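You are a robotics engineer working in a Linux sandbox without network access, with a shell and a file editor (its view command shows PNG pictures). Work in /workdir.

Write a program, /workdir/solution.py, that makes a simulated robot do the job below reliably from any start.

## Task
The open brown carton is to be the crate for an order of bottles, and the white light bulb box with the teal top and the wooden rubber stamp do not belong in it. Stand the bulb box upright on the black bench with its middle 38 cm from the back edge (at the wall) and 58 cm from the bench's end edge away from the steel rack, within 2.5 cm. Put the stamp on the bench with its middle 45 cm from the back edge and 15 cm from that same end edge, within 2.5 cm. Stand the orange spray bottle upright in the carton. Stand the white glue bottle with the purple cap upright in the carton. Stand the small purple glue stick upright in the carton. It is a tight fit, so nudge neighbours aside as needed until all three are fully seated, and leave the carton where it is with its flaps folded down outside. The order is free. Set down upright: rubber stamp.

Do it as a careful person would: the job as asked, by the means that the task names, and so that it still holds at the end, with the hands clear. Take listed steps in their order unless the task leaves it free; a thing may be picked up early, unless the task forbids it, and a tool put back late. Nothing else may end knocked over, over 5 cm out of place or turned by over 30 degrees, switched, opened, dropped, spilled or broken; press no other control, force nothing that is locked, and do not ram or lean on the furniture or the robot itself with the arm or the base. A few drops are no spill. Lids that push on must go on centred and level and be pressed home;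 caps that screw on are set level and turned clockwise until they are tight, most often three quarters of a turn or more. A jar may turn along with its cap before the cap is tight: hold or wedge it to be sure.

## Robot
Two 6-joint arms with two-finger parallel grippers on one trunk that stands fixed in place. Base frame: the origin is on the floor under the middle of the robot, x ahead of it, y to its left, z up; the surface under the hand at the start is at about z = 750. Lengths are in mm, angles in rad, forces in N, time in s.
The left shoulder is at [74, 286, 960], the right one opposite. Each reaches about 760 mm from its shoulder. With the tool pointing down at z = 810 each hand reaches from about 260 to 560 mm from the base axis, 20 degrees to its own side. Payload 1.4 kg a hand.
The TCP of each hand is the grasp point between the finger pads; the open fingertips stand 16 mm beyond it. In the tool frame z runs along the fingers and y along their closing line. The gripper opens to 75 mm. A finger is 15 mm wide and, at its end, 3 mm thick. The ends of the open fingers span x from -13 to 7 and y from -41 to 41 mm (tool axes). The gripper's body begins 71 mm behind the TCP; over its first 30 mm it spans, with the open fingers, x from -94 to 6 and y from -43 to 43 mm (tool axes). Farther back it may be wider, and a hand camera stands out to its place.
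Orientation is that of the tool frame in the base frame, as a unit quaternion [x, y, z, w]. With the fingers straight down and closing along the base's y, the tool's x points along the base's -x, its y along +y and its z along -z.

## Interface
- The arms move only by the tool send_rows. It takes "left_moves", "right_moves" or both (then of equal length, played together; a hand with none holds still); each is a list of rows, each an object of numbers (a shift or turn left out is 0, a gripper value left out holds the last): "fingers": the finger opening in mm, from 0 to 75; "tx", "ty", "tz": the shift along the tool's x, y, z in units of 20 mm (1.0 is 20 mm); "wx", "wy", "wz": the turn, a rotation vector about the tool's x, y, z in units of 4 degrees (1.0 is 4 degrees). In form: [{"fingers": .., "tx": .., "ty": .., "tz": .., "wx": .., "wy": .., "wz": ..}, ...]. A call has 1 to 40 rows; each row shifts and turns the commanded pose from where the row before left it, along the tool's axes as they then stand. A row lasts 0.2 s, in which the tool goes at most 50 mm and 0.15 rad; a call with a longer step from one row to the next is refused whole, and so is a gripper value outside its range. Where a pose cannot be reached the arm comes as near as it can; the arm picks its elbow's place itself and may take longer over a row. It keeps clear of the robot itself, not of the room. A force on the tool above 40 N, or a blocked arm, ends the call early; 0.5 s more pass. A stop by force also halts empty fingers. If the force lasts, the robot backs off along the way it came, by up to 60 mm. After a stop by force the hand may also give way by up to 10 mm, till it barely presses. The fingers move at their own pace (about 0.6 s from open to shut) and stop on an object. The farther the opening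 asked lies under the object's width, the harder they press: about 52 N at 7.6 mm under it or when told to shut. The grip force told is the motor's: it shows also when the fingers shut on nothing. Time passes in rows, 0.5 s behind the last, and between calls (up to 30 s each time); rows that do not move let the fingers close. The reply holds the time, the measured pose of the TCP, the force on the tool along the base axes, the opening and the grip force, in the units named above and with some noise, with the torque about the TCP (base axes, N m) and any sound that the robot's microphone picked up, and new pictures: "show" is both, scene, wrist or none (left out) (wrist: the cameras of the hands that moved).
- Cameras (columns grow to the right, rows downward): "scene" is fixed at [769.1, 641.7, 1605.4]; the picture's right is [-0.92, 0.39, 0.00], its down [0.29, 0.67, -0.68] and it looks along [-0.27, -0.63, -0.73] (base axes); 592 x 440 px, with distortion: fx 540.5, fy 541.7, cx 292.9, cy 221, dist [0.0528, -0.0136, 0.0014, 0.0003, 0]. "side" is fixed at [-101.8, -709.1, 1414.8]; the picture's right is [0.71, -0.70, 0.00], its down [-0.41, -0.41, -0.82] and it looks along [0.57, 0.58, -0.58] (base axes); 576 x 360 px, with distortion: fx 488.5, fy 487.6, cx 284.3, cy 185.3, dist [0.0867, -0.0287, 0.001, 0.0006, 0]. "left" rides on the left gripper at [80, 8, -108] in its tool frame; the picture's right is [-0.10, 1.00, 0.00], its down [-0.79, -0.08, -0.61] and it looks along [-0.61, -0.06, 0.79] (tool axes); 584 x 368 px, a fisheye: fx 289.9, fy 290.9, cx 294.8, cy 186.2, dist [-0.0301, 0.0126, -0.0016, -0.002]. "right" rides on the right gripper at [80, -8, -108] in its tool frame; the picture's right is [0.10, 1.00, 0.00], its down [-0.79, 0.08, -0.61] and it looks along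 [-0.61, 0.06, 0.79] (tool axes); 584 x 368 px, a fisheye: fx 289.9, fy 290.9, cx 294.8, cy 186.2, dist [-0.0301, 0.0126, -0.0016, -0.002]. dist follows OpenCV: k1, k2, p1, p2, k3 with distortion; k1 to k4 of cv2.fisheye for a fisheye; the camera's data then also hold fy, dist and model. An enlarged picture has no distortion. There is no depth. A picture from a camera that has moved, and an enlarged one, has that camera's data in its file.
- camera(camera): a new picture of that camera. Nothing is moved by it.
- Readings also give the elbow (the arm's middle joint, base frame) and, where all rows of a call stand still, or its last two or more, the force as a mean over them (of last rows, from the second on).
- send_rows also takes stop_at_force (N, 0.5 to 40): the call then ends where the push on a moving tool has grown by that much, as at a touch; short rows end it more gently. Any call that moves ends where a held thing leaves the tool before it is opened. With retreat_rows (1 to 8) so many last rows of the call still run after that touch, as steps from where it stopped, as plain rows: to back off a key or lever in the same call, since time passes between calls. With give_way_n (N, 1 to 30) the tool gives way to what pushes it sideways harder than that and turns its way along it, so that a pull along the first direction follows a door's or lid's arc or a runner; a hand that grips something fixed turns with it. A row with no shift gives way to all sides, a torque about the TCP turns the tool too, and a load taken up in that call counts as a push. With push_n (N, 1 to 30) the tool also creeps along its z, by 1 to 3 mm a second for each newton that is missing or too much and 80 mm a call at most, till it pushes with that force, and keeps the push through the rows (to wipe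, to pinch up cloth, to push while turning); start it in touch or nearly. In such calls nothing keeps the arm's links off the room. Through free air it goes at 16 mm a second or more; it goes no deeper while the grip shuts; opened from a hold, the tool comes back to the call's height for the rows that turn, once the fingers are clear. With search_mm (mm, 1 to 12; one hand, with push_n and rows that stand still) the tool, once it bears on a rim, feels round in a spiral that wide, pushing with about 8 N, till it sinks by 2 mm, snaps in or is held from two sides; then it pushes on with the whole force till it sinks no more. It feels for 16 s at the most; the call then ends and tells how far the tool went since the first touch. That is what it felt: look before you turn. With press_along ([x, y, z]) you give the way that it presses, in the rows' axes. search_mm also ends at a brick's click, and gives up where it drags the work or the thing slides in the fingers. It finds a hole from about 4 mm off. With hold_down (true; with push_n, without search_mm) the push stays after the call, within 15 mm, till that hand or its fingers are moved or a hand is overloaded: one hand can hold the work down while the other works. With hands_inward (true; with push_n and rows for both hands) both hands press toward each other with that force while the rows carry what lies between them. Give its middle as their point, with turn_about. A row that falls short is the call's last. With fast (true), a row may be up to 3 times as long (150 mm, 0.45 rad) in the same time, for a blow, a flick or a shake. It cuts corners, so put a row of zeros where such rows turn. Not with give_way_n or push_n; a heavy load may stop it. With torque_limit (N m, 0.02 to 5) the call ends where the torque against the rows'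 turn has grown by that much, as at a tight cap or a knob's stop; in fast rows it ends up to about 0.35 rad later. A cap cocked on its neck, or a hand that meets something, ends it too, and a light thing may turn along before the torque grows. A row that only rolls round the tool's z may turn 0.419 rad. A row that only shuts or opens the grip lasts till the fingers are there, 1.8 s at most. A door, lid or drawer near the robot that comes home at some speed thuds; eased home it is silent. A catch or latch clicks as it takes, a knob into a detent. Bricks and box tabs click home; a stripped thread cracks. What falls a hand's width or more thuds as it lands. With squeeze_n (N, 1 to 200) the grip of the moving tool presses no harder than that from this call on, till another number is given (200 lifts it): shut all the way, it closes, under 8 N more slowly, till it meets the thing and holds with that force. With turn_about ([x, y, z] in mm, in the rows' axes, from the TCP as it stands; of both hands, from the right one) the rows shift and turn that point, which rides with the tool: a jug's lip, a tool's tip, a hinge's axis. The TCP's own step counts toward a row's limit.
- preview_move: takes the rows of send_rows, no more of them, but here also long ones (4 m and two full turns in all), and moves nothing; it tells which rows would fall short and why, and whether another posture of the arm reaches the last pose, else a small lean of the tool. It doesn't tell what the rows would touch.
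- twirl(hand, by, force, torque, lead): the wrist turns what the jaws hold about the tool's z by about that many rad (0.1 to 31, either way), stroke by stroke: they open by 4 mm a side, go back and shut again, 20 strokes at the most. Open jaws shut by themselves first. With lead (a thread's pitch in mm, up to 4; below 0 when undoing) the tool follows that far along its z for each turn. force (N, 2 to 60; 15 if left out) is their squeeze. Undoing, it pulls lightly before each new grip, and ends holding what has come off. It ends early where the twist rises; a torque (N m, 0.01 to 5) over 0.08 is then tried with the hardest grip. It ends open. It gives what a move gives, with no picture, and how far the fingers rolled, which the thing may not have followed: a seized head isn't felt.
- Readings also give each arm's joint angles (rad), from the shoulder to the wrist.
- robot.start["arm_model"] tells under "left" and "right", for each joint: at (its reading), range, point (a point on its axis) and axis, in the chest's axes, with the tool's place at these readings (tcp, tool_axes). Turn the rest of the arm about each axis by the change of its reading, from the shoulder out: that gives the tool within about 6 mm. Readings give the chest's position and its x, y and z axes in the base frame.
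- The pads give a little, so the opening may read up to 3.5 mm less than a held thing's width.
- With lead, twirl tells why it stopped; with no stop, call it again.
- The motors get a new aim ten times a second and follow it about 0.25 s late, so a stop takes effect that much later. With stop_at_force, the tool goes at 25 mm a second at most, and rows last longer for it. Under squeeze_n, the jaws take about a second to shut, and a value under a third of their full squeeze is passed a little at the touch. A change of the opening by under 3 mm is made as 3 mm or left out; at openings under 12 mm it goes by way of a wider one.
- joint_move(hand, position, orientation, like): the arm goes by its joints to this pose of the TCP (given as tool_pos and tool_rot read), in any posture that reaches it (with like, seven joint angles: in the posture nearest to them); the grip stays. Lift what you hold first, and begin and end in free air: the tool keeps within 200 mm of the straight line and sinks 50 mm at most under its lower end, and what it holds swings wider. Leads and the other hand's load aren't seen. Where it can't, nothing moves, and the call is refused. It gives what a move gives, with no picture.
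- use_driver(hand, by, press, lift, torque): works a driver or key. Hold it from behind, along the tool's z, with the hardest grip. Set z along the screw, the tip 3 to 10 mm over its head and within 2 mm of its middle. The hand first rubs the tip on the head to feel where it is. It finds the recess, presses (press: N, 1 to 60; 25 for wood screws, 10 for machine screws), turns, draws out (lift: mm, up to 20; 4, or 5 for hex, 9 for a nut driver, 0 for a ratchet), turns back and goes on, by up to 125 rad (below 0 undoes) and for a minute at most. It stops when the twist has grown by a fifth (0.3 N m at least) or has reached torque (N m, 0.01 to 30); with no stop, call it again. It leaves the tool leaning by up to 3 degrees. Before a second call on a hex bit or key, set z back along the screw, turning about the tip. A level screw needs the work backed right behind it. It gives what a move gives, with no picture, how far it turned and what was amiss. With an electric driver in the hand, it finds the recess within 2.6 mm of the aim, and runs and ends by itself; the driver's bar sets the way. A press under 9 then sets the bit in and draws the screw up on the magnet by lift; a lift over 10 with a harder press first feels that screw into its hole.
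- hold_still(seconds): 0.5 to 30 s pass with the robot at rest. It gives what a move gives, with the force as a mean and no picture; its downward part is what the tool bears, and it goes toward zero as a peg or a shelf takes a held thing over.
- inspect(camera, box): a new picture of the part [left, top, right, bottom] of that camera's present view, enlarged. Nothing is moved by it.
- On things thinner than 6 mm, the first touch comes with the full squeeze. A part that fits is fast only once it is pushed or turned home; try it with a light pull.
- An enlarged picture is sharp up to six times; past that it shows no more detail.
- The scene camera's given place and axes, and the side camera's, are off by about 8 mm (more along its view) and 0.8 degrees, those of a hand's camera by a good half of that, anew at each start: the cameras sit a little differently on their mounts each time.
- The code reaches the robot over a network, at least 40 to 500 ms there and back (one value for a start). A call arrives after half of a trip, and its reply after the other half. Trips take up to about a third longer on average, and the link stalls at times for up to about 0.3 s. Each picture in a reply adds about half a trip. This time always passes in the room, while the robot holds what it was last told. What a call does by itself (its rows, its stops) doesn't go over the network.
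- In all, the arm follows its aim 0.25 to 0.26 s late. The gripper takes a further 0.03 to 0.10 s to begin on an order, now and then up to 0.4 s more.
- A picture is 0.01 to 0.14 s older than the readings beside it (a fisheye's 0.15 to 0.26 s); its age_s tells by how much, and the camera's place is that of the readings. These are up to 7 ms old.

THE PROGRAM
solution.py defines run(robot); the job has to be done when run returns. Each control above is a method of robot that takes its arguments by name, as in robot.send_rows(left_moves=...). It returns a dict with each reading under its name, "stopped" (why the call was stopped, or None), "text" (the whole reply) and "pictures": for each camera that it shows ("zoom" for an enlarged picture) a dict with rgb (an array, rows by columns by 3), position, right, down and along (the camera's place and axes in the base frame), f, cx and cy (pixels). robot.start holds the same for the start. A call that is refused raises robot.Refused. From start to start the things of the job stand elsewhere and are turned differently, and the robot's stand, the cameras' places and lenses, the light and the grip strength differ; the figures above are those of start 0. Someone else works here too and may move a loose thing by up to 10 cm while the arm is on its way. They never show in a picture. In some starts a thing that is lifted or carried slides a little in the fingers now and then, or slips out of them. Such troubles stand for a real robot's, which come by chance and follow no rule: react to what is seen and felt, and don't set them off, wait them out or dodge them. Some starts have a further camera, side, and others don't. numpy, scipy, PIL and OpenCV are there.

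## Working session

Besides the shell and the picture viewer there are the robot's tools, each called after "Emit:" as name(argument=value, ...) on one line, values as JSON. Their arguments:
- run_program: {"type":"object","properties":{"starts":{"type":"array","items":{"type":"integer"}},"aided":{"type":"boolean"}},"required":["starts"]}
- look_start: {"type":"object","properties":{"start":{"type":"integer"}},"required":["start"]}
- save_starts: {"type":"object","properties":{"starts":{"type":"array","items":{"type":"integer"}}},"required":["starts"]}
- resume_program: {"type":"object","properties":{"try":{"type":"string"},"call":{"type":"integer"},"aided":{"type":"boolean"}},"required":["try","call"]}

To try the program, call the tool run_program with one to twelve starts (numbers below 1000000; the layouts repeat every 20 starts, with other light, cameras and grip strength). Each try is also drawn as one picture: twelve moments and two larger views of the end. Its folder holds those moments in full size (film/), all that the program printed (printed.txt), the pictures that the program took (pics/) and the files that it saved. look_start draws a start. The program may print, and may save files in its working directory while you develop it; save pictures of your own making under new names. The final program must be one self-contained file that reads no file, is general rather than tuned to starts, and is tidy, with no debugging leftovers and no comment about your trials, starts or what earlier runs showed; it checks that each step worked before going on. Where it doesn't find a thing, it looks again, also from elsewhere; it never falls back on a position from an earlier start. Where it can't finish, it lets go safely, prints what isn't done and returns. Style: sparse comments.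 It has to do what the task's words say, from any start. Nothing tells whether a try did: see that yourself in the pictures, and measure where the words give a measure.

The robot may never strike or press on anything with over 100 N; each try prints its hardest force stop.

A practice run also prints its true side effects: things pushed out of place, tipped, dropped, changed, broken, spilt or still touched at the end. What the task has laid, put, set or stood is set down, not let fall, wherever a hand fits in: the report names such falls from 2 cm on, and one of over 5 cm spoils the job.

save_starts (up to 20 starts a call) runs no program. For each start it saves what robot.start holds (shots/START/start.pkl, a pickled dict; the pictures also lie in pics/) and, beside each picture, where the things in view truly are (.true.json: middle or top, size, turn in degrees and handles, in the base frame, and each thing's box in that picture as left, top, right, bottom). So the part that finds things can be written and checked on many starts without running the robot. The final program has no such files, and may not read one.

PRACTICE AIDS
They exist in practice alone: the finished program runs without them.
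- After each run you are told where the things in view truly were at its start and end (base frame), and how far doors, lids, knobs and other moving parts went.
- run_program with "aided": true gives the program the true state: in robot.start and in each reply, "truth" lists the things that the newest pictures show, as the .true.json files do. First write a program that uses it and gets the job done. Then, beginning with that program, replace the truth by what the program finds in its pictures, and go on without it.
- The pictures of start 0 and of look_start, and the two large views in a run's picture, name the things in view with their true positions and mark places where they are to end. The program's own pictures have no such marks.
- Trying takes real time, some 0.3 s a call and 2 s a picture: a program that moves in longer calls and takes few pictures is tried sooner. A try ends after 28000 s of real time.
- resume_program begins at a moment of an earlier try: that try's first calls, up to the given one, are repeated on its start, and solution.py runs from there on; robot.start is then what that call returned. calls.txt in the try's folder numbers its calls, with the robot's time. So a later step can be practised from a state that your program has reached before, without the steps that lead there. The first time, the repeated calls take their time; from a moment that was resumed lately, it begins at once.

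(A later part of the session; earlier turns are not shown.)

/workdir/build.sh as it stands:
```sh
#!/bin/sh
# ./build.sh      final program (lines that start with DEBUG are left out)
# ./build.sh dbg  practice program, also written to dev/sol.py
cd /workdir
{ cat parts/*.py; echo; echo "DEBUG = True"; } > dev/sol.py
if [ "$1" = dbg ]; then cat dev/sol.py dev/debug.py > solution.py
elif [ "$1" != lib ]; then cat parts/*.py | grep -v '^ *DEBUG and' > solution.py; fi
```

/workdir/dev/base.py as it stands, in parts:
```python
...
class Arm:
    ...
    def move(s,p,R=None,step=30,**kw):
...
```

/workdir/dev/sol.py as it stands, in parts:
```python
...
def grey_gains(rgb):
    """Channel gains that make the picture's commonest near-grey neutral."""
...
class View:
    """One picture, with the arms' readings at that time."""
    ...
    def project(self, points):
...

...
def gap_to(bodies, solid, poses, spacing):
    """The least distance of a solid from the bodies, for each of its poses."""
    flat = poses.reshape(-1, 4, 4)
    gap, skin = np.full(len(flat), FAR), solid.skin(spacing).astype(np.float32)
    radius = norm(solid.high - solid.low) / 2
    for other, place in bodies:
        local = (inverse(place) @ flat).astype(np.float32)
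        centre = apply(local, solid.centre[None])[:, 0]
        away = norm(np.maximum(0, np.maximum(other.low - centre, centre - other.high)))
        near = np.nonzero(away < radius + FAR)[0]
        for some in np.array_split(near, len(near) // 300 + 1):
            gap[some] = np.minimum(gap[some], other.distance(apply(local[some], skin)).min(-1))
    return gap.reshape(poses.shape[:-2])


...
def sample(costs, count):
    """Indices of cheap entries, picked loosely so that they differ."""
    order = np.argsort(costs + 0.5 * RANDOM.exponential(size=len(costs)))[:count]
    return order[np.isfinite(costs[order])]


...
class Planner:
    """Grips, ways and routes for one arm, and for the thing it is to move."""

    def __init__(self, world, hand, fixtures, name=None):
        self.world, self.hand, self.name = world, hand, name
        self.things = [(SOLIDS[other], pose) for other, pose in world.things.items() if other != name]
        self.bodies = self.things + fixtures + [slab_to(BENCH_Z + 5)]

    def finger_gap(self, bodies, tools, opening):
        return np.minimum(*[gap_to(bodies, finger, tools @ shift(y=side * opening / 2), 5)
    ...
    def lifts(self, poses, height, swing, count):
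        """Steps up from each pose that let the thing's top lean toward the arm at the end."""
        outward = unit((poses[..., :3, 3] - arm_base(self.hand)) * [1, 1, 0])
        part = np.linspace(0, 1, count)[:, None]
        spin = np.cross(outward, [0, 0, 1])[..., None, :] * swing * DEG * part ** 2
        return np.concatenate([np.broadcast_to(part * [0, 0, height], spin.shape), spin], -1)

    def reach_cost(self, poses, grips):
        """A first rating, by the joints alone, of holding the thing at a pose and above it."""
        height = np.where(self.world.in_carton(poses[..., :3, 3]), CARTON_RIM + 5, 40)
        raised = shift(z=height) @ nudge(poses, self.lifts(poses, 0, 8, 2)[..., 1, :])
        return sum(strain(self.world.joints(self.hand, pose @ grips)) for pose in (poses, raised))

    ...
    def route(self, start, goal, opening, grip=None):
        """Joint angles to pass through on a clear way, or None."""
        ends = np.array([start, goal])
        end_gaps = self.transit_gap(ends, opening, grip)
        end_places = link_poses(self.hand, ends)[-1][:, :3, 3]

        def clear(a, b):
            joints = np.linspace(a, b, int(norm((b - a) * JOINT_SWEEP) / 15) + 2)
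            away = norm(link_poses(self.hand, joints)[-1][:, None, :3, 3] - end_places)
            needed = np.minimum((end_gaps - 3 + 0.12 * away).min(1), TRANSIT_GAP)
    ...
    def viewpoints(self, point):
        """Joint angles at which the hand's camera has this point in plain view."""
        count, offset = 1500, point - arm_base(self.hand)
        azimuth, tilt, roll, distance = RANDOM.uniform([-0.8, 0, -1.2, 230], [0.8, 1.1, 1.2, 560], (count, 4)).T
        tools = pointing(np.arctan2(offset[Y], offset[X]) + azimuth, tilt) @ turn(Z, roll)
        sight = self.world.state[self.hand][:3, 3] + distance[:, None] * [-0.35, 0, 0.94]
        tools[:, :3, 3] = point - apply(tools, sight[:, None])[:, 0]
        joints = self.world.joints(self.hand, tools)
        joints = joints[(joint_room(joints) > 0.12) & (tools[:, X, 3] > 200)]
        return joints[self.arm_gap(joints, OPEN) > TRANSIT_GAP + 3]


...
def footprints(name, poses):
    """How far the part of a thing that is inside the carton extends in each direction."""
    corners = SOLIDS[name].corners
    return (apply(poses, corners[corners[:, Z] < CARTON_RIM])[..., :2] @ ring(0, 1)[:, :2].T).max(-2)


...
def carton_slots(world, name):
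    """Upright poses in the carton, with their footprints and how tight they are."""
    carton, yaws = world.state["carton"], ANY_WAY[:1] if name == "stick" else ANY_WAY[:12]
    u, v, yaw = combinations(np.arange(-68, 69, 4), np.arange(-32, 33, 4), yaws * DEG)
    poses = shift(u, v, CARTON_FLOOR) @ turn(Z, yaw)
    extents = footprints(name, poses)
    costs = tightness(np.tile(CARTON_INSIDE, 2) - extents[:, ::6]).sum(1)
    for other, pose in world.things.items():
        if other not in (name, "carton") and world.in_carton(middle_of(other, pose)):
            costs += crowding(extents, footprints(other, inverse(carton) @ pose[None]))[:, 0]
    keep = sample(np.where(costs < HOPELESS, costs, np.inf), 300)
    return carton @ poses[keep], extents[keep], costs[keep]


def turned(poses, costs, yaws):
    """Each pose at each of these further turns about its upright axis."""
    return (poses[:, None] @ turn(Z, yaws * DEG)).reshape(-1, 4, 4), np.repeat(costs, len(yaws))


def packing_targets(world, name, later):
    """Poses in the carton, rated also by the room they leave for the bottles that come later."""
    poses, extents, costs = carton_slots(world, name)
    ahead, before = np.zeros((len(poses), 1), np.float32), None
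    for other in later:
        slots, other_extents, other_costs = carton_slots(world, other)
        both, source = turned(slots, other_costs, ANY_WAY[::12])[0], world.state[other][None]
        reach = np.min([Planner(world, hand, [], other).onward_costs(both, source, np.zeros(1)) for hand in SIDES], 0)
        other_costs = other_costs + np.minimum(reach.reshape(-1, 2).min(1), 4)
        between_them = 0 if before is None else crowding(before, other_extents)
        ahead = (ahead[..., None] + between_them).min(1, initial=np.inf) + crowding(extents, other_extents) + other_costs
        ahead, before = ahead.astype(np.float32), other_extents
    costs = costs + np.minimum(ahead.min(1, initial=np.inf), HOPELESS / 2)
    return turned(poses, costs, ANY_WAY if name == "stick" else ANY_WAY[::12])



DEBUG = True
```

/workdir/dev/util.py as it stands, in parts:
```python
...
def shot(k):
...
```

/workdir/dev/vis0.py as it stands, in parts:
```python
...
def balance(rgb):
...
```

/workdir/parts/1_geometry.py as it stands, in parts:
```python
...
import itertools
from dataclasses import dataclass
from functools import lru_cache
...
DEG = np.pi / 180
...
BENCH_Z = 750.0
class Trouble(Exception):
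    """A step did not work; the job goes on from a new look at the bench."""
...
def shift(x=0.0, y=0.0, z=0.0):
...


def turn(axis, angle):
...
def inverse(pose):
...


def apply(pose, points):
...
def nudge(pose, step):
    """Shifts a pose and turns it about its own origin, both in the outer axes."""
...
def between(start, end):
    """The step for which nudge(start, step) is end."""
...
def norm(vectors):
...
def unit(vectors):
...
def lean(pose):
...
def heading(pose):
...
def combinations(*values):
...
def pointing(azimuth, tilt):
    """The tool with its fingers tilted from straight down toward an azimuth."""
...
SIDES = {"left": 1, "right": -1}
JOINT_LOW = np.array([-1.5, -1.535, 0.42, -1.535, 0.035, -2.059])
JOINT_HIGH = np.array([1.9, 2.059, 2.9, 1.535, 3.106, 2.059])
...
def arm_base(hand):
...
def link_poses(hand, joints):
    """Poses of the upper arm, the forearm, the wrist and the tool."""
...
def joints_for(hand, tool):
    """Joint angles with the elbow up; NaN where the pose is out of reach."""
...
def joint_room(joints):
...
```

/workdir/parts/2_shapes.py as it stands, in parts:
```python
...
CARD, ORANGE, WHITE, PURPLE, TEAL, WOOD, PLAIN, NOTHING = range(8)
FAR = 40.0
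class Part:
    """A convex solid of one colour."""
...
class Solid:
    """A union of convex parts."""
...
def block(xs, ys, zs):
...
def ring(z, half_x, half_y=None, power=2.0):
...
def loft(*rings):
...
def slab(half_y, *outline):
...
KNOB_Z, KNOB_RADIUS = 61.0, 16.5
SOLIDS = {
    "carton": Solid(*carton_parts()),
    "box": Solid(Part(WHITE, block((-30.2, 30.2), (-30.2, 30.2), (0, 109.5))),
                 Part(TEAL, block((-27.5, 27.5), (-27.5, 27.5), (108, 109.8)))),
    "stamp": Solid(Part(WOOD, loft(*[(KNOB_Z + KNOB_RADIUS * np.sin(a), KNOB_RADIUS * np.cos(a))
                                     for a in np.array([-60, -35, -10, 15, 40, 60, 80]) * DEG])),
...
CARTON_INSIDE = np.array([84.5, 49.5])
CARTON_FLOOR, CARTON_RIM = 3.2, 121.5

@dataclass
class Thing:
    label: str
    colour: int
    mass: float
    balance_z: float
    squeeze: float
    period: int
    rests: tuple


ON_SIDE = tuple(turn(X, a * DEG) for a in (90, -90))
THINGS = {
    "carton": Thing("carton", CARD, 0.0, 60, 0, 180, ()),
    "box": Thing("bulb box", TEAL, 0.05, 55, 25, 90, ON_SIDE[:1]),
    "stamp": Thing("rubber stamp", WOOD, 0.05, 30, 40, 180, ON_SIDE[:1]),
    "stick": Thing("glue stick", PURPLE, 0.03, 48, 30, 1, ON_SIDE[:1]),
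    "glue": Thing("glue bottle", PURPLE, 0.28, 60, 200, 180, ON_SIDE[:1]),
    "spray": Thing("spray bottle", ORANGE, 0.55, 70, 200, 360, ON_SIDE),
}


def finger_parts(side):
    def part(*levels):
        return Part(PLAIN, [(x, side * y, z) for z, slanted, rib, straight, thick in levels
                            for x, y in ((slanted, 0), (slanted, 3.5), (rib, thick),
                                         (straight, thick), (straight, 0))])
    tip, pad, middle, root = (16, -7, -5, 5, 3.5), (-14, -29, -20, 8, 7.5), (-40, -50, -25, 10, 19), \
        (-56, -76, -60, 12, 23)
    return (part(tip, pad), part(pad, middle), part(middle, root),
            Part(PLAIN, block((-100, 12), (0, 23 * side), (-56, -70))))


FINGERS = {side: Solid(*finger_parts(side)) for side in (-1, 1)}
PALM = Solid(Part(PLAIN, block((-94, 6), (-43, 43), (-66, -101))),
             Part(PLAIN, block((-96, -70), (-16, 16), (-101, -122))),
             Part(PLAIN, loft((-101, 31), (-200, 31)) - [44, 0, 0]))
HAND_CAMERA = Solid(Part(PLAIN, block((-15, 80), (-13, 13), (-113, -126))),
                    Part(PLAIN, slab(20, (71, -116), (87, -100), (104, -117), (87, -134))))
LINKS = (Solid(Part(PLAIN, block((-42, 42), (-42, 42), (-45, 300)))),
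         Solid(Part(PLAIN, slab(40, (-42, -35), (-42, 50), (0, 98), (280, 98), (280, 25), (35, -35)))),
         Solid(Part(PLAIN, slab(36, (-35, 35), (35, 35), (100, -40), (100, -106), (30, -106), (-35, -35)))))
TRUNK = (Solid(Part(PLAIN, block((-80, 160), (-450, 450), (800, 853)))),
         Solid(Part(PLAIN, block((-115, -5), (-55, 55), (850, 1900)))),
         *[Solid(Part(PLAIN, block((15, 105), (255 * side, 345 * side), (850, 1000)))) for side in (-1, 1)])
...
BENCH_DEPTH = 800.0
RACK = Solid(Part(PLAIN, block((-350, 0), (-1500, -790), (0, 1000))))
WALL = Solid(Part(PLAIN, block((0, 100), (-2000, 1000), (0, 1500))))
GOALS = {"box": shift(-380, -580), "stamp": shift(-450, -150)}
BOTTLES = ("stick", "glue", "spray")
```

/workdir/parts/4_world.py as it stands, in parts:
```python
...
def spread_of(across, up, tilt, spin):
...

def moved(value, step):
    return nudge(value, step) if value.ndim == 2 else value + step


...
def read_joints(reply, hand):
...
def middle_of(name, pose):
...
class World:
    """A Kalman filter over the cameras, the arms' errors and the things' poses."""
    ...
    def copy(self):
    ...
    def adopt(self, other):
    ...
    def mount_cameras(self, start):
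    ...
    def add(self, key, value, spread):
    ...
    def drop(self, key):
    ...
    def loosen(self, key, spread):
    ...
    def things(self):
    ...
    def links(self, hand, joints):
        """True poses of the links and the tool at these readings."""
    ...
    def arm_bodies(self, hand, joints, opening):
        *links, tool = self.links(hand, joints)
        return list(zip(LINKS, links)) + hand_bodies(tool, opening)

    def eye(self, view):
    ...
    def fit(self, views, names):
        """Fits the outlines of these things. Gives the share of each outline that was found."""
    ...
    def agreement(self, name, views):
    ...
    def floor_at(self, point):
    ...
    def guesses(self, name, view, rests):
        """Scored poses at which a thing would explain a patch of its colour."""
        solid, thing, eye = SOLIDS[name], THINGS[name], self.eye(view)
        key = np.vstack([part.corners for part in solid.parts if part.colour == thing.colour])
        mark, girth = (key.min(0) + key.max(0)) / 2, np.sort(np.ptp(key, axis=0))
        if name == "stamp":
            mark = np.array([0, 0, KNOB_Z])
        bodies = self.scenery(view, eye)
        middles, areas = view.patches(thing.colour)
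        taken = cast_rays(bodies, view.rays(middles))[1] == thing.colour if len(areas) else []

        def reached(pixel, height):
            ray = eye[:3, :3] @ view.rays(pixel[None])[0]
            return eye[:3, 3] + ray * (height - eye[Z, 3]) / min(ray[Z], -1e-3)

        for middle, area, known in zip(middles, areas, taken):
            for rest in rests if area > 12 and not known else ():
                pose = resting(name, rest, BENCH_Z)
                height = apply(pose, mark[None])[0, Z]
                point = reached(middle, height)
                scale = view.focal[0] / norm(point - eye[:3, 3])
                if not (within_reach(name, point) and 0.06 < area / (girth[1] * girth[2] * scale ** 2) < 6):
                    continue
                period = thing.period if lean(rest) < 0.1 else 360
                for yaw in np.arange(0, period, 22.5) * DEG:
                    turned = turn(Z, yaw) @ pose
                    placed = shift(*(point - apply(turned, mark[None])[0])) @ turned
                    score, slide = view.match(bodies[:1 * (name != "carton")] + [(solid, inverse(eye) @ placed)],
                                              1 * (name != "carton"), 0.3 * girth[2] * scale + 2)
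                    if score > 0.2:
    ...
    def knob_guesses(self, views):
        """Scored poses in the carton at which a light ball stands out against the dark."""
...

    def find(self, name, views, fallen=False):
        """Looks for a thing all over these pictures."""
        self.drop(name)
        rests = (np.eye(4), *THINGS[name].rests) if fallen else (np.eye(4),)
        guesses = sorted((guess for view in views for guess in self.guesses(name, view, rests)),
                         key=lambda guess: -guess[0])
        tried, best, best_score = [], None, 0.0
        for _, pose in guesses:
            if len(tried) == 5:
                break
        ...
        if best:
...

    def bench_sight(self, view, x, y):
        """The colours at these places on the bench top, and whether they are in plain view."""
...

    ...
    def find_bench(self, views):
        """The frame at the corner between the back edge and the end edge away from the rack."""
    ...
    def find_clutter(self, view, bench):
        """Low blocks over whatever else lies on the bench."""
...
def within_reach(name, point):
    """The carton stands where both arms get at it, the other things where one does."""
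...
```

```bash
cd /workdir; cat > parts/5_planning.py <<'E'
# ---------------------------------------------------------------- planning

RANDOM = np.random.default_rng(0)
ANY_WAY = np.arange(0, 360, 15)
OPEN = 75.0
LEAVE_SPARE = 7.5
TRANSIT_GAP = 24.0
HOPELESS = 20.0
JOINT_SWEEP = np.array([500, 500, 400, 280, 220, 130])


def grips_at(height, width, azimuths, tilts, cost=0.0, ahead=0.0, back=0.0):
    azimuth, tilt = combinations(np.array(azimuths) * DEG, np.array(tilts) * DEG)
    poses = turn(Z, azimuth) @ shift(ahead, 0, height) @ pointing(0.0, tilt) @ shift(z=-back)
    return poses, np.full(len(poses), width), cost + 0.5 * (tilt - 0.4) ** 2


# For each thing: poses of the tool in its frame, its width there, and how little the grip is liked.
GRIPS = {name: [np.concatenate(field) for field in zip(*kinds)] for name, kinds in {
    "box": [grips_at(height, 60.4, ANY_WAY[::6], range(-10, 76, 5), cost + abs(ahead) / 40, ahead)
            for height, cost in ((88, 0), (98, 0.4), (103, 1.2)) for ahead in range(-12, 13, 6)],
    "stamp": [grips_at(KNOB_Z, 2 * KNOB_RADIUS, ANY_WAY, range(-10, 66, 5), cost, back=back)
              for back, cost in ((0, 0), (4, 0.3), (7, 1.2))],
    "stick": [grips_at(height, 25, ANY_WAY, range(-16, 81, 8), cost) for height, cost in ((76, 0), (86, 0.3))],
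    "glue": [grips_at(141, 29.2, ANY_WAY, range(-8, 81, 8), back=3)],
    "spray": [grips_at(209, 23.2, (0, 180), range(-20, 81, 5)),
              grips_at(149, 27, ANY_WAY, (65, 75, 85), 3.0)],
}.items()}


def opening_for(width, spare):
    return np.minimum(width + 2 * spare, OPEN)


def tightness(gap):
    return np.exp((6 - np.maximum(gap, -20)) / 2.5)


def strain(joints):
    room = joint_room(joints)
    awkward = 0.1 * (joints[..., 0] ** 2 + (joints[..., 4] - np.pi / 2) ** 2)
    return np.where(room > 0.05, np.exp((0.08 - room) / 0.06) + awkward, np.inf)


def gap_to(bodies, solid, poses, spacing):
    """The least distance of a solid from the bodies, for each of its poses."""
    flat = poses.reshape(-1, 4, 4)
    gap, skin = np.full(len(flat), FAR), solid.skin(spacing).astype(np.float32)
    radius = norm(solid.high - solid.low) / 2
    for other, place in bodies:
        local = (inverse(place) @ flat).astype(np.float32)
        centre = apply(local, solid.centre[None])[:, 0]
        away = norm(np.maximum(0, np.maximum(other.low - centre, centre - other.high)))
        near = np.nonzero(away < radius + FAR)[0]
        for first in range(0, len(near), 300):
            some = near[first:first + 300]
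            gap[some] = np.minimum(gap[some], other.distance(apply(local[some], skin)).min(-1))
    return gap.reshape(poses.shape[:-2])


def hand_gap(bodies, tools, opening):
    fingers = [gap_to(bodies, finger, tools @ shift(y=side * opening / 2), 5) for side, finger in FINGERS.items()]
    return np.min([*fingers, gap_to(bodies, PALM, tools, 10) - 1, gap_to(bodies, HAND_CAMERA, tools, 8) - 2], 0)


def slab_to(height):
    return Solid(Part(PLAIN, block((-500, 2000), (-2000, 2000), (0, height)))), np.eye(4)


def sample(costs, count):
    """Indices of cheap entries, picked loosely so that they differ."""
    order = np.argsort(costs + 0.5 * RANDOM.exponential(size=len(costs)))[:count]
    return order[costs[order] < 2 * HOPELESS]


def along(way, start, end):
    """The steps of a way between two distances from its beginning, which it may pass."""
    way = np.vstack([-way[1] * [1, 1, 1, 0, 0, 0], way])
    run = norm(way[:, :3]) * np.sign(np.arange(len(way)) - 0.5)
    return np.stack([np.interp(np.linspace(start, end, 12), run, column) for column in way.T], 1)


def length_of(way):
    return norm(way[-1, :3])


@dataclass
class Stop:
    """Where a thing is taken or left, and the ways out from there: without it, and with it."""
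    cost: float
    pose: np.ndarray
    bare: np.ndarray
    laden: np.ndarray


@dataclass
class Plan:
    cost: float
    name: str
    hand: str
    grip: np.ndarray
    width: float
    take: Stop
    leave: Stop
    parks: bool = False


class Planner:
    """Grips, ways and routes for one arm, and for the thing it is to move."""

    def __init__(self, world, hand, fixtures, name=None):
        self.world, self.hand, self.name = world, hand, name
        self.things = [(SOLIDS[other], pose) for other, pose in world.things.items() if other != name]
        self.bodies = self.things + fixtures + [slab_to(BENCH_Z + 3)]

    def arm_gap(self, joints, opening):
        _, fore, wrist, tools = self.world.links(self.hand, joints)
        return np.min([hand_gap(self.bodies, tools, opening), gap_to(self.bodies, FOREARM_BODY, fore, 25) - 10,
                       gap_to(self.bodies, WRIST_BODY, wrist, 25) - 10], 0)

    def lifts(self, poses, height, swing, count):
        """Steps up from each pose that let the thing's top lean toward the arm at the end."""
        outward = unit((poses[..., :3, 3] - arm_base(self.hand)) * [1, 1, 0])
        part = np.linspace(0, 1, count)[:, None]
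        spin = np.cross(outward, [0, 0, 1])[..., None, :] * swing * DEG * part ** 2
        return np.concatenate([np.broadcast_to(part * [0, 0, height], spin.shape), spin], -1)

    def reach_cost(self, poses, grips):
        """A first rating, by the joints alone, of holding the thing at a pose and above it."""
        height = np.where(self.world.in_carton(poses[..., :3, 3]), CARTON_RIM + 15, 45)
        raised = shift(z=height) @ nudge(poses, self.lifts(poses, 0, 12, 2)[..., 1, :])
        return sum(strain(self.world.joints(self.hand, pose @ grips)) for pose in (poses, raised))

    def bare_way(self, tool, opening, own=()):
        """The best way out for the open hand, and its cost."""
        back, part = -tool[:3, Z], np.array([0, 0.1, 0.22, 0.36, 0.55, 0.75, 1])[:, None]
        ways = np.array([part * [*unit(way) * length, 0, 0, 0] for length in (65, 110)
                         for way in (back, back + [0, 0, 1], back + [0, 0, 9])])
        tools = nudge(tool, ways)
        joints = self.world.joints(self.hand, tools)
        gaps, own_gaps = self.arm_gap(joints, opening), hand_gap(own, tools, opening)
        costs = (strain(joints).max(1) + 0.7 * tightness(gaps.min(1)) + tightness(gaps).mean(1)
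                 + tightness(own_gaps.min(1)) + tightness(np.minimum(gaps, own_gaps)[:, -1] - 12)
                 + 0.002 * norm(ways[:, -1]))
        return ways[costs.argmin()], costs.min()

    def laden_way(self, pose, grip, width):
        """The best way out with the thing in the hand, and its cost."""
        ways = np.array([self.lifts(pose, height, swing, 9) for height, swing in
                         ((50, 0), (55, 12), (145, 0), (147, 6), (150, 12), (155, 22))])
        poses, solid = nudge(pose, ways), SOLIDS[self.name]
        joints = self.world.joints(self.hand, poses @ grip)
        gaps, own_gaps = self.arm_gap(joints, width), gap_to(self.things, solid, shift(z=10) @ poses, 6)
        own_gaps = np.where(own_gaps > own_gaps[:, :1] - 1, np.maximum(own_gaps, 10), own_gaps)
        end_gaps = np.minimum(gaps[:, -1], gap_to(self.things, solid, poses[:, -1], 6))
        costs = (strain(joints).max(1) + 0.5 * tightness(gaps.min(1)) + tightness(own_gaps.min(1))
                 + tightness(end_gaps - 12) + norm(ways[:, -1, 3:]) + 0.001 * ways[:, -1, Z])
        return ways[costs.argmin()], costs.min()

    def stop(self, pose, grip, width, spare, cost=0.0):
        bare, bare_cost = self.bare_way(pose @ grip, opening_for(width, spare), [(SOLIDS[self.name], pose)])
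        laden, laden_cost = self.laden_way(pose, grip, width)
        return Stop(cost + bare_cost + laden_cost, pose, bare, laden)

    def grip_costs(self):
        """A first rating of each grip on the thing as it lies."""
        grips, widths, liking = GRIPS[self.name]
        pose, openings = self.world.state[self.name], opening_for(widths, THINGS[self.name].spare)
        costs = liking + self.reach_cost(pose, grips)
        able = np.isfinite(costs)
        costs[able] += tightness(self.arm_gap(self.world.joints(self.hand, pose @ grips[able]), openings[able]))
        costs[able] += tightness(hand_gap([(SOLIDS[self.name], np.eye(4))], grips[able], openings[able]))
        return costs

    def likely_pairs(self, grips, widths, grip_costs, targets, target_costs, count):
        """Promising pairs of a grip and a target, with a first rating."""
        grip, target = combinations(np.nonzero(grip_costs < HOPELESS)[0], np.nonzero(target_costs < HOPELESS)[0])
        keep = sample((grip_costs[grip] + target_costs[target]) / 8, 12000)
        grip, target = grip[keep], target[keep]
        costs = grip_costs[grip] + target_costs[target] + self.reach_cost(targets[target], grips[grip])
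        keep = sample(costs / 3, 600)
        grip, target = grip[keep], target[keep]
        joints = self.world.joints(self.hand, targets[target] @ grips[grip])
        costs = costs[keep] + tightness(self.arm_gap(joints, opening_for(widths[grip], LEAVE_SPARE)))
        keep = sample(costs, count)
        return grip[keep], target[keep], costs[keep]

    def transfers(self, targets, target_costs):
        grips, widths, liking = GRIPS[self.name]
        pose, takes = self.world.state[self.name], {}
        for grip, target, _ in zip(*self.likely_pairs(grips, widths, self.grip_costs(), targets, target_costs, 14)):
            if grip not in takes:
                takes[grip] = self.stop(pose, grips[grip], widths[grip], THINGS[self.name].spare, liking[grip])
            leave = self.stop(targets[target], grips[grip], widths[grip], LEAVE_SPARE, target_costs[target])
            yield Plan(takes[grip].cost + leave.cost, self.name, self.hand, grips[grip], widths[grip],
                       takes[grip], leave)

    def leaves(self, grip, width, targets, target_costs):
        for target in self.likely_pairs(grip[None], np.array([width]), np.zeros(1), targets, target_costs, 12)[1]:
            yield self.stop(targets[target], grip, width, LEAVE_SPARE, target_costs[target])

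    def onward_costs(self, poses, targets, target_costs):
        """A first rating of moving the thing between each of these poses and the best of the targets."""
        grips, widths, liking = GRIPS[self.name]
        grip, _, costs = self.likely_pairs(grips, widths, liking, targets, target_costs, 40)
        return (self.reach_cost(poses[:, None], grips[grip]) + costs).min(1, initial=np.inf)

    def transit_gap(self, joints, opening, grip):
        gap = self.arm_gap(joints, opening)
        if grip is None:
            return gap
        poses = self.world.links(self.hand, joints)[-1] @ inverse(grip)
        return np.minimum(gap, gap_to(self.bodies, SOLIDS[self.name], poses, 10))

    def route(self, start, goal, opening, grip=None):
        """Joint angles to pass through on a clear way, or None."""
        ends = np.array([start, goal])
        end_gaps = self.transit_gap(ends, opening, grip)
        end_places = link_poses(self.hand, ends)[-1][:, :3, 3]

        def clear(a, b):
            joints = np.linspace(a, b, int(norm((b - a) * JOINT_SWEEP) / 15) + 2)
            away = norm(link_poses(self.hand, joints)[-1][:, None, :3, 3] - end_places)
            needed = np.minimum((end_gaps - 3 + 0.12 * away).min(1), TRANSIT_GAP)
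            return (self.transit_gap(joints, opening, grip) >= needed).all()

        if clear(start, goal):
            return ends
        for scatter in (0.2, 0.4):
            detours = RANDOM.normal([0, -0.6, -0.3, 0, 0, 0], [1, 0.7, 0.7, 0.8, 0.6, 0.8], (300, 6))
            stops = start + RANDOM.uniform(-0.1, 1.1, (300, 1)) * (goal - start) + scatter * detours
            stops = stops[joint_room(stops) > 0.1]
            nodes = np.vstack([ends, stops[self.transit_gap(stops, opening, grip) > TRANSIT_GAP + 3]])
            lengths, passed = norm((nodes[:, None] - nodes) * JOINT_SWEEP) + 60, set()
            for _ in range(120):
                before = dijkstra(lengths, indices=1, return_predecessors=True)[1]
                if before[0] < 0:
                    break
                path = [0]
                while path[-1] != 1:
                    path.append(before[path[-1]])
                for a, b in zip(path, path[1:]):
                    if (a, b) not in passed and not clear(nodes[a], nodes[b]):
                        lengths[a, b] = lengths[b, a] = np.inf
                        break
                    passed.add((a, b))
                else:
                    return nodes[path]
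        return None

    def viewpoints(self, point):
        """Joint angles at which the hand's camera has this point in plain view."""
        offset = point - arm_base(self.hand)
        azimuth, tilt, roll, distance = RANDOM.uniform([-0.8, 0, -1.2, 230], [0.8, 1.1, 1.2, 620], (2500, 4)).T
        tools = pointing(np.arctan2(offset[Y], offset[X]) + azimuth, tilt) @ turn(Z, roll)
        sight = self.world.state[self.hand][:3, 3] + distance[:, None] * [-0.35, 0, 0.94]
        tools[:, :3, 3] = point - apply(tools, sight[:, None])[:, 0]
        joints = self.world.joints(self.hand, tools)
        joints = joints[(joint_room(joints) > 0.12) & (tools[:, X, 3] > 200)]
        return joints[self.arm_gap(joints, OPEN) > TRANSIT_GAP + 3]


def footprints(name, poses):
    """How far the part of a thing that is inside the carton extends in each direction."""
    corners = SOLIDS[name].corners
    return (apply(poses, corners[corners[:, Z] < CARTON_RIM])[..., :2] @ ring(0, 1)[:, :2].T).max(-2)


def crowding(these, those):
    return tightness((-these[:, None] - np.roll(those, 12, -1)).max(-1) - 1).astype(np.float32)


def carton_slots(world, name):
    """Upright poses in the carton, with their footprints and how tight they are."""
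    carton, yaws = world.state["carton"], ANY_WAY[:1] if name == "stick" else ANY_WAY[:12]
    u, v, yaw = combinations(np.arange(-68, 69, 4), np.arange(-32, 33, 4), yaws * DEG)
    poses = shift(u, v, CARTON_FLOOR) @ turn(Z, yaw)
    extents = footprints(name, poses)
    costs = tightness(np.tile(CARTON_INSIDE, 2) - extents[:, ::6]).sum(1)
    for other, pose in world.things.items():
        if other not in (name, "carton") and world.in_carton(middle_of(other, pose)):
            costs += crowding(extents, footprints(other, inverse(carton) @ pose[None]))[:, 0]
    keep = sample(costs, 450 if name == "stick" else 250)
    return carton @ poses[keep], extents[keep], costs[keep]


def turned(poses, costs, yaws):
    """Each pose at each of these further turns about its upright axis."""
    return (poses[:, None] @ turn(Z, yaws * DEG)).reshape(-1, 4, 4), np.repeat(costs, len(yaws))


def packing_targets(world, name, later):
    """Poses in the carton, rated also by the room they leave for the bottles that come later."""
    poses, extents, costs = carton_slots(world, name)
    ahead, before = np.zeros((len(poses), 1), np.float32), None
    for other in later:
        slots, other_extents, other_costs = carton_slots(world, other)
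        both, source = turned(slots, other_costs, ANY_WAY[::12])[0], world.state[other][None]
        reach = np.min([Planner(world, hand, [], other).onward_costs(both, source, np.zeros(1)) for hand in SIDES], 0)
        other_costs = other_costs + np.minimum(reach.reshape(-1, 2).min(1), 4)
        mutual = 0 if before is None else crowding(before, other_extents)
        ahead = (ahead[..., None] + mutual).min(1, initial=np.inf) + crowding(extents, other_extents) + other_costs
        ahead, before = ahead.astype(np.float32), other_extents
    ahead = ahead.min(1, initial=1e6)
    return turned(poses, costs + ahead - ahead.min(initial=1e6), ANY_WAY if name == "stick" else ANY_WAY[::12])


def parking_targets(world, name, bench, clutter):
    """Upright poses on bare bench, away from the other things and from the goals."""
    spots = bench @ shift(*combinations(np.arange(90 - BENCH_DEPTH, -300, 30), np.arange(-950, -80, 30)))
    others = [(SOLIDS[other], pose) for other, pose in world.things.items() if other != name]
    goals = [(SOLIDS[other], bench @ goal) for other, goal in GOALS.items() if other != name]
    gaps = gap_to(others + goals + clutter + [(RACK, bench)], ELBOW_ROOM, spots, 15)
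    spots, gaps = spots[gaps > 0], gaps[gaps > 0]
    costs = (FAR - gaps) / 40 + norm(spots[:, :3, 3] - world.state[name][:3, 3]) / 600
    return turned(spots, costs, ANY_WAY[::2])


E
cat > parts/6_arm.py <<'E'
# ---------------------------------------------------------------- moving a soft arm

FRICTION = np.array([0.28, 0.55, 0.6, 0.38, 0.42, 0.36]) * DEG
STIFFNESS = np.array([80e3, 80e3, 80e3, 10e3, 10e3, 10e3])
ROW_KEYS = ("tx", "ty", "tz", "wx", "wy", "wz")
ROW_UNITS = np.repeat([20, 4 * DEG], 3)


class Arm:
    """Steers the joint readings to their aims, allowing for friction and for the load."""

    def __init__(self, robot, hand):
        self.robot, self.hand = robot, hand
        self.joints, self.opening = read_joints(robot.start, hand), robot.start[f"{hand}_grip_width"]
        self.aim = self.command = self.joints
        self.bias, self.drag = np.zeros(6), np.zeros(6)
        self.weight, self.balance = 0.0, np.zeros(3)

    def lead(self, joints):
        """How far the command has to lie beyond these readings."""
        tools = link_poses(self.hand, joints + 1e-4 * np.eye(7, 6))[-1]
        heights = apply(tools, self.balance[None])[:, 0, Z]
        return self.bias + FRICTION * self.drag + self.weight * (heights[:6] - heights[6]) / 1e-4 / STIFFNESS

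    def rows(self, commands):
        for command in commands:
            for count in itertools.count(1):
                tools = link_poses(self.hand, np.linspace(self.command, command, count + 1))[-1]
                steps = between(np.eye(4), inverse(tools[:-1]) @ tools[1:])
                if norm(steps[:, :3]).max() < 48 and norm(steps[:, 3:]).max() < 0.145:
                    break
            self.command = command
            yield from (dict(zip(ROW_KEYS, map(float, step / ROW_UNITS))) for step in steps)

    def send(self, rows, **options):
        for first in range(0, len(rows), 38):
            reply = self.robot.send_rows(**{f"{self.hand}_moves": rows[first:first + 38] + [{}]}, **options)
            self.joints, self.opening = read_joints(reply, self.hand), reply[f"{self.hand}_grip_width"]
            if reply["stopped"] or "out of reach" in reply["text"]:
                DEBUG and print("   STOP", reply["text"])
                self.weight *= self.opening > 10
                self.aim, self.command = self.joints, self.joints + self.lead(self.joints)
                raise Trouble(reply["stopped"] or "a pose was out of reach")

    def play(self, aims):
        commands, before = [], self.joints
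        for aim in aims:
            self.drag = np.clip(self.drag + (aim - before) / (0.1 * DEG), -1, 1)
            commands.append(np.clip(aim + self.lead(aim), JOINT_LOW - 0.02, JOINT_HIGH))
            before = aim
        self.aim = aims[-1]
        self.send(list(self.rows(commands)))

    def follow(self, path, pace, learn=0.5):
        """Goes through these joint angles at about that many mm a row, easing in and out."""
        if not np.isfinite(path).all():
            raise Trouble("a pose was out of reach")
        path = np.vstack([self.joints, path])
        run = np.append(0, np.cumsum(norm(np.diff(path, axis=0) * JOINT_SWEEP)))
        time = np.linspace(0, 1, int(1.5 * run[-1] / pace) + 3)[1:]
        self.play(np.stack([np.interp(run[-1] * time ** 2 * (3 - 2 * time), run, angles) for angles in path.T], 1))
        self.bias = np.clip(self.bias + learn * np.clip(self.aim - self.joints, -DEG, DEG), -2 * DEG, 2 * DEG)

    def miss(self):
        """From where the thing in the hand, or the empty tool, is to where it should be."""
        tools = link_poses(self.hand, np.array([self.joints, self.aim]))[-1]
        return np.diff(apply(tools, self.balance[None])[:, 0], axis=0)[0]

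    def settle(self, within, tries=3):
        for _ in range(tries):
            if norm(self.miss() * [1, 1, 0.6]) > within:
                self.follow(self.aim, 20, learn=0.7)

    def bear(self, weight):
        """Takes up a load, or lets the bench have it, without moving."""
        commands, old = [], self.weight
        for self.weight in np.linspace(old, weight, int(abs(weight - old)) + 2)[1:]:
            commands.append(self.aim + self.lead(self.aim))
        self.send(list(self.rows(commands)))

    def set_fingers(self, *openings, **options):
        self.send([{"fingers": float(opening)} for opening in openings] + [{}], **options)


E
python3 - <<'E'
s=open('/workdir/parts/2_shapes.py').read()
a=s.index("@dataclass\nclass Thing"); b=s.index("def finger_parts")
s=s[:a]+'''@dataclass
class Thing:
    label: str
    colour: int
    period: int
    rests: tuple = ()
    weight: float = 0.0
    balance_z: float = 0.0
    squeeze: float = 200.0
    spare: float = 13.0


# The period is the turn, in degrees, after which a thing looks the same; the spare is the room left at each finger.
ON_SIDE = tuple(turn(X, a * DEG) for a in (90, -90))
THINGS = {
    "carton": Thing("carton", CARD, 180),
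    "box": Thing("bulb box", TEAL, 90, ON_SIDE[:1], 0.5, 55, squeeze=25),
    "stamp": Thing("rubber stamp", WOOD, 180, ON_SIDE[:1], 0.5, 30, spare=7.5),
    "stick": Thing("glue stick", PURPLE, 1, ON_SIDE[:1], 0.3, 48, squeeze=35),
    "glue": Thing("glue bottle", PURPLE, 180, ON_SIDE[:1], 2.8, 60),
    "spray": Thing("spray bottle", ORANGE, 360, ON_SIDE, 5.4, 70),
}


'''+s[b:]
a=s.index("LINKS = ("); b=s.index("TRUNK = (")
s=s[:a]+'''UPPER_ARM_BODY = Solid(Part(PLAIN, block((-42, 42), (-42, 42), (-45, 300))))
FOREARM_BODY = Solid(Part(PLAIN, slab(40, (-42, -35), (-42, 50), (0, 98), (280, 98), (280, 25), (35, -35))))
WRIST_BODY = Solid(Part(PLAIN, slab(36, (-35, 35), (35, 35), (100, -40), (100, -106), (30, -106), (-35, -35))))
'''+s[b:]
s=s.replace('BOTTLES = (','ELBOW_ROOM = Solid(Part(PLAIN, loft((0, 75), (100, 75))))\nBOTTLES = (')
open('/workdir/parts/2_shapes.py','w').write(s)
s=open('/workdir/parts/4_world.py').read()
s=s.replace("zip(LINKS, links)","zip((UPPER_ARM_BODY, FOREARM_BODY, WRIST_BODY), links)")
a=s.index("    def find(self"); b=s.index("    def bench_sight(")
s=s[:a]+'''    def confirm(self, name, pose, spread, views):
        """Fits one thing from a guess. Gives a score, which is zero if it isn't there, and the outcome."""
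        trial = self.copy()
        trial.add(name, pose, spread)
        share = trial.fit(views, [name]).get(name, 0)
        score = share * trial.agreement(name, views)
        DEBUG and print("   guess", name, pose[:3, 3].round(), round(heading(pose) / DEG), round(lean(pose) / DEG), "share", round(share, 2), "score", round(score, 2))
        return score * (share > 0.5 and score > 0.15), trial

    def find(self, name, views, fallen=False):
        """Looks for a thing where it was, and all over these pictures."""
        blank, outcomes, tried = self.copy(), [], []
        blank.drop(name)
        if name in self.state:
            outcomes = [blank.confirm(name, self.state[name], spread, views) for spread in (STANDING, LOOSE)]
        rests = (np.eye(4), *THINGS[name].rests) if fallen else (np.eye(4),)
        guesses = [guess for view in views for guess in blank.guesses(name, view, rests)]
        if name == "stamp":
            guesses += blank.knob_guesses(views)
        for _, pose in sorted(guesses, key=lambda guess: -guess[0]):
            steps = [between(pose, other) for other in tried]
            if len(tried) < 5 and not any(norm(step[:3]) < 20 and norm(step[3:]) < 0.6 for step in steps):
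                tried.append(pose)
                outcomes.append(blank.confirm(name, pose, STANDING if lean(pose) < 0.1 else LOOSE, views))
        score, best = max(outcomes, key=lambda outcome: outcome[0], default=(0, None))
        if score:
            self.adopt(best)
        return score > 0

    def observe(self, views):
        """Takes in new pictures. Gives the things that they confirm, and those that they contradict."""
        trial = self.copy()
        shares = trial.fit(views, list(self.things))
        lost = [name for name, share in shares.items() if share < 0.5]
        DEBUG and print("   look", [view.camera for view in views], {name: round(float(share), 2) for name, share in shares.items()})
        if lost:
            trial = self.copy()
            trial.fit(views, [name for name in self.things if name not in lost])
        self.adopt(trial)
        return set(shares) - set(lost), lost

    def stands(self, name):
        pose = self.state[name]
        return lean(pose) < 6 * DEG and abs(pose[Z, 3] - self.floor_at(pose[:3, 3])) < 7

    def stand(self, name):
        """Takes a thing that was seen nearly upright on its floor to be exactly so."""
        pose = self.state[name]
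        x, y, _ = middle_of(name, pose)
        upright = shift(0, 0, self.floor_at(pose[:3, 3])) @ turn(Z, heading(pose))
        self.add(name, shift(*([x, y] - middle_of(name, upright)[:2])) @ upright, spread_of(2, 0.3, 0.2, 3))

'''+s[b:]
s=s.replace('''def moved(''','''STANDING, LOOSE = spread_of(8, 0.3, 0.2, 12), spread_of(10, 6, 8, 12)


def moved(''')
s=s.replace('''        if name == "stamp":
            mark = np.array([0, 0, KNOB_Z])
''','')
s=s.replace('''                if not (within_reach(name, point)''','''                if name == "stamp" and self.in_carton(point):
                    continue
                if not (within_reach(name, point)''')
open('/workdir/parts/4_world.py','w').write(s)
E
cat > parts/7_job.py <<'E'
# ---------------------------------------------------------------- the job

ABOVE_ALL = BENCH_Z + 245
REGRIP_COST = 3.0


@dataclass
class Hold:
    name: str
    hand: str
    grip: np.ndarray
    width: float


class Job:
    def __init__(self, robot):
        self.robot, self.world = robot, World()
        self.world.mount_cameras(robot.start)
        self.arms = {hand: Arm(robot, hand) for hand in SIDES}
        self.fixed = [camera for camera in robot.start["pictures"] if camera not in SIDES]
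        self.wide_views, self.gains, self.posts = {}, {}, {}
        self.bench, self.clutter, self.hold = None, [], None
        self.missing, self.moves = set(THINGS), dict.fromkeys(THINGS, 0)

    # ---- seeing

    def view(self, camera, focus=None):
        """A new picture; of a fixed camera, enlarged around the focus if that is given."""
        picture = None
        if focus is not None and camera in self.fixed:
            wide = self.wide_views[camera]
            pixels = wide.project(apply(inverse(self.world.state[camera]), focus))
            middle, half = (pixels.min(0) + pixels.max(0)) / 2, np.maximum(np.ptp(pixels, axis=0) / 2 + 15, 60)
            box = np.clip([middle - half, middle + half], 0, wide.size).astype(int)
            if (box[1] - box[0]).min() > 50:
                picture = self.robot.inspect(camera=camera, box=box.ravel().tolist())["pictures"]["zoom"]
        whole = picture is None
        if whole:
            picture = self.robot.camera(camera=camera)["pictures"][camera]
            self.gains[camera] = grey_gains(picture["rgb"])
        view = View(camera, picture, self.gains[camera], {hand: arm.joints for hand, arm in self.arms.items()},
                    {hand: arm.opening for hand, arm in self.arms.items()})
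        if camera in SIDES:
            view.unsteadiness *= 1 + 0.5 * self.arms[camera].weight
        elif whole:
            self.wide_views[camera] = view
        return view

    def look(self, hands=SIDES, at=()):
        """Checks all things against new pictures, and looks for those that aren't where they were."""
        world, hold = self.world, self.hold
        if hold:
            world.add(hold.name, self.tool(hold.hand) @ inverse(hold.grip), spread_of(4, 4, 3, 3))
        focus = np.vstack([apply(world.state[name], SOLIDS[name].corners) for name in at]) if at else None
        views = [self.view(camera, focus) for camera in (*self.fixed, *hands)]
        seen, lost = world.observe(views)
        self.missing -= seen
        if lost and at:
            views += [self.view(camera) for camera in self.fixed]
        for name in lost:
            self.seek(name, views)
        if hold:
            hold.grip = inverse(world.state[hold.name]) @ self.tool(hold.hand)
        return views

    def seek(self, name, views):
        if self.world.find(name, views, fallen=name in self.world.state):
            self.missing.discard(name)
        else:
            self.missing.add(name)

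    def look_from_above(self, hand, point):
        """Looks at a point from as steep an angle as the hand can reach."""
        joints = self.planner(hand).viewpoints(point)
        if not len(joints):
            return []
        sights = (self.world.links(hand, joints)[-1] @ self.world.state[hand])[:, :3, 3] - point
        costs = 0.1 * norm(joints - self.posts[hand]) - unit(sights)[:, Z]
        self.travel(hand, joints[costs.argmin()])
        views = self.look([hand])
        self.travel(hand, self.posts[hand])
        return views

    def search(self, name):
        """Looks for a missing thing from one place after another."""
        carton = self.world.state["carton"][:3, 3]
        points = [self.world.state[name][:3, 3]] if name in self.world.state else []
        points += [carton + [x, y, 0] for x, y in ((0, 0), (0, -250), (0, 250), (200, -200), (200, 200))]
        for point in points:
            for hand in sorted(SIDES, key=lambda hand: norm(point - arm_base(hand))):
                views = self.look_from_above(hand, point + [0, 0, 50])
                if name in self.missing and views:
                    self.seek(name, views)
                if name not in self.missing:
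                    return

    # ---- moving

    def tool(self, hand):
        return self.world.links(hand, self.arms[hand].joints)[-1]

    def planner(self, hand, name=None):
        other = self.arms["left" if hand == "right" else "right"]
        fixtures = self.world.arm_bodies(other.hand, other.joints, OPEN) + [(solid, np.eye(4)) for solid in TRUNK]
        if self.bench is not None:
            fixtures += [(RACK, self.bench), (WALL, self.bench), *self.clutter]
        return Planner(self.world, hand, fixtures, name)

    def cautious_planner(self, hand):
        planner = self.planner(hand)
        if self.bench is None or self.missing:
            planner.bodies.append(slab_to(ABOVE_ALL - 20))
        return planner

    def travel(self, hand, goal):
        arm, hold = self.arms[hand], self.hold
        if hold:
            route = self.planner(hand, hold.name).route(arm.joints, goal, hold.width, hold.grip)
        else:
            route = self.cautious_planner(hand).route(arm.joints, goal, arm.opening)
            if route is None:
                route = self.planner(hand).route(arm.joints, goal, arm.opening)
        if route is None:
            raise Trouble("there is no clear way for the arm")
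        for joints in route[1:]:
            arm.follow(joints, 26 if hold else 40)

    def glide(self, hand, tools, within=None):
        """Takes the tool slowly through these poses."""
        arm = self.arms[hand]
        arm.follow(self.world.joints(hand, tools), 14)
        if within:
            arm.settle(within)
            DEBUG and print("   glide miss", arm.miss().round(1), "bias", (arm.bias / DEG).round(2))
            if norm(arm.miss()) > 10:
                raise Trouble("the hand was held up")

    def back_out(self, hand):
        """Takes the empty hand out from among the things and to its post."""
        arm, planner = self.arms[hand], self.planner(hand)
        if planner.arm_gap(arm.joints[None], arm.opening)[0] < TRANSIT_GAP - 4:
            way, cost = planner.bare_way(self.tool(hand), arm.opening)
            if np.isfinite(cost):
                self.glide(hand, nudge(self.tool(hand), way))
        if norm(arm.joints - self.posts[hand]) > 0.1:
            self.travel(hand, self.posts[hand])

    # ---- getting to know the bench

    def raise_arms(self):
        for hand, arm in self.arms.items():
            tool = self.tool(hand)
            axis = np.cross(unit((tool[:3, 3] - arm_base(hand)) * [1, 1, 0]), [0, 0, 1])
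            steps = [[0, 0, rise, *axis * tilt] for rise, tilt in ((12, 0.05), (35, 0.2), (75, 0.4), (120, 0.62))]
            arm.follow(self.world.joints(hand, nudge(tool, steps)), 25)
        for hand, side in SIDES.items():
            self.posts[hand] = joints_for(hand, shift(250, 430 * side, 1160) @ pointing(-0.75 * side, 0.75))
            self.travel(hand, self.posts[hand])

    def find_things(self, views):
        for name in ("carton", "spray", "glue", "stick", "box", "stamp"):
            if name in self.missing and (name == "carton" or "carton" not in self.missing):
                self.seek(name, views)

    def calibrate(self, hand):
        """Looks at the carton and along the bench from postures that differ widely."""
        carton, views, postures = self.world.state["carton"][:3, 3], [], [self.posts[hand]]
        for offset in ([0, 0, 90], [0, 0, 90], [0, 0, 90], [60, 170 * SIDES[hand], 0], [160, 90 * SIDES[hand], 0]):
            joints = self.cautious_planner(hand).viewpoints(carton + offset)
            if len(joints):
                postures.append(joints[norm(joints[:, None] - postures).min(1).argmax()])
                self.travel(hand, postures[-1])
                views.append(self.view(hand))
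                self.world.observe(views[-1:])
        self.travel(hand, self.posts[hand])
        return views

    def prepare(self):
        self.raise_arms()
        views = []
        for _ in range(3):
            self.find_things([self.view(camera) for camera in self.fixed])
            if "carton" in self.missing:
                self.find_things([self.view(hand) for hand in SIDES])
            if "carton" not in self.missing:
                views += [view for hand in SIDES for view in self.calibrate(hand)]
                self.bench = self.world.find_bench(views)
            if self.bench is not None:
                break
        else:
            raise Trouble("the carton or the bench's edges were not found")
        self.find_things(self.look() + views)
        self.clutter = [(solid, np.eye(4)) for solid in self.world.find_clutter(self.wide_views["scene"], self.bench)]

    # ---- choosing the next move

    def packed(self, name):
        return self.world.in_carton(middle_of(name, self.world.state[name]))

    def done(self, name):
        if name in self.missing or not self.world.stands(name):
            return False
        if name in GOALS:
            return norm((self.world.state[name] - self.bench @ GOALS[name])[:2, 3]) < 12
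        return self.packed(name)

    def undone(self):
        return [name for name in (*GOALS, *BOTTLES) if not self.done(name)]

    def targets(self, name):
        world = self.world
        waiting = [other for other in BOTTLES if other != name and other in world.state and not self.packed(other)]
        if name in BOTTLES:
            return packing_targets(world, name, waiting)
        poses = (self.bench @ GOALS[name])[None] @ turn(Z, ANY_WAY * DEG)
        costs = tightness(gap_to(Planner(world, "left", [], name).things, SOLIDS[name], poses, 6) - 10)
        after = world.copy()
        after.state[name] = poses[0]
        for other in waiting:
            if norm(world.state[other][:2, 3] - poses[0, :2, 3]) < 250:
                now, then = [min(Planner(w, hand, [], other).grip_costs().min() for hand in SIDES) for w in (world, after)]
                costs += 10 * (then > now + 0.5)
        return poses, costs

    def plan(self, name):
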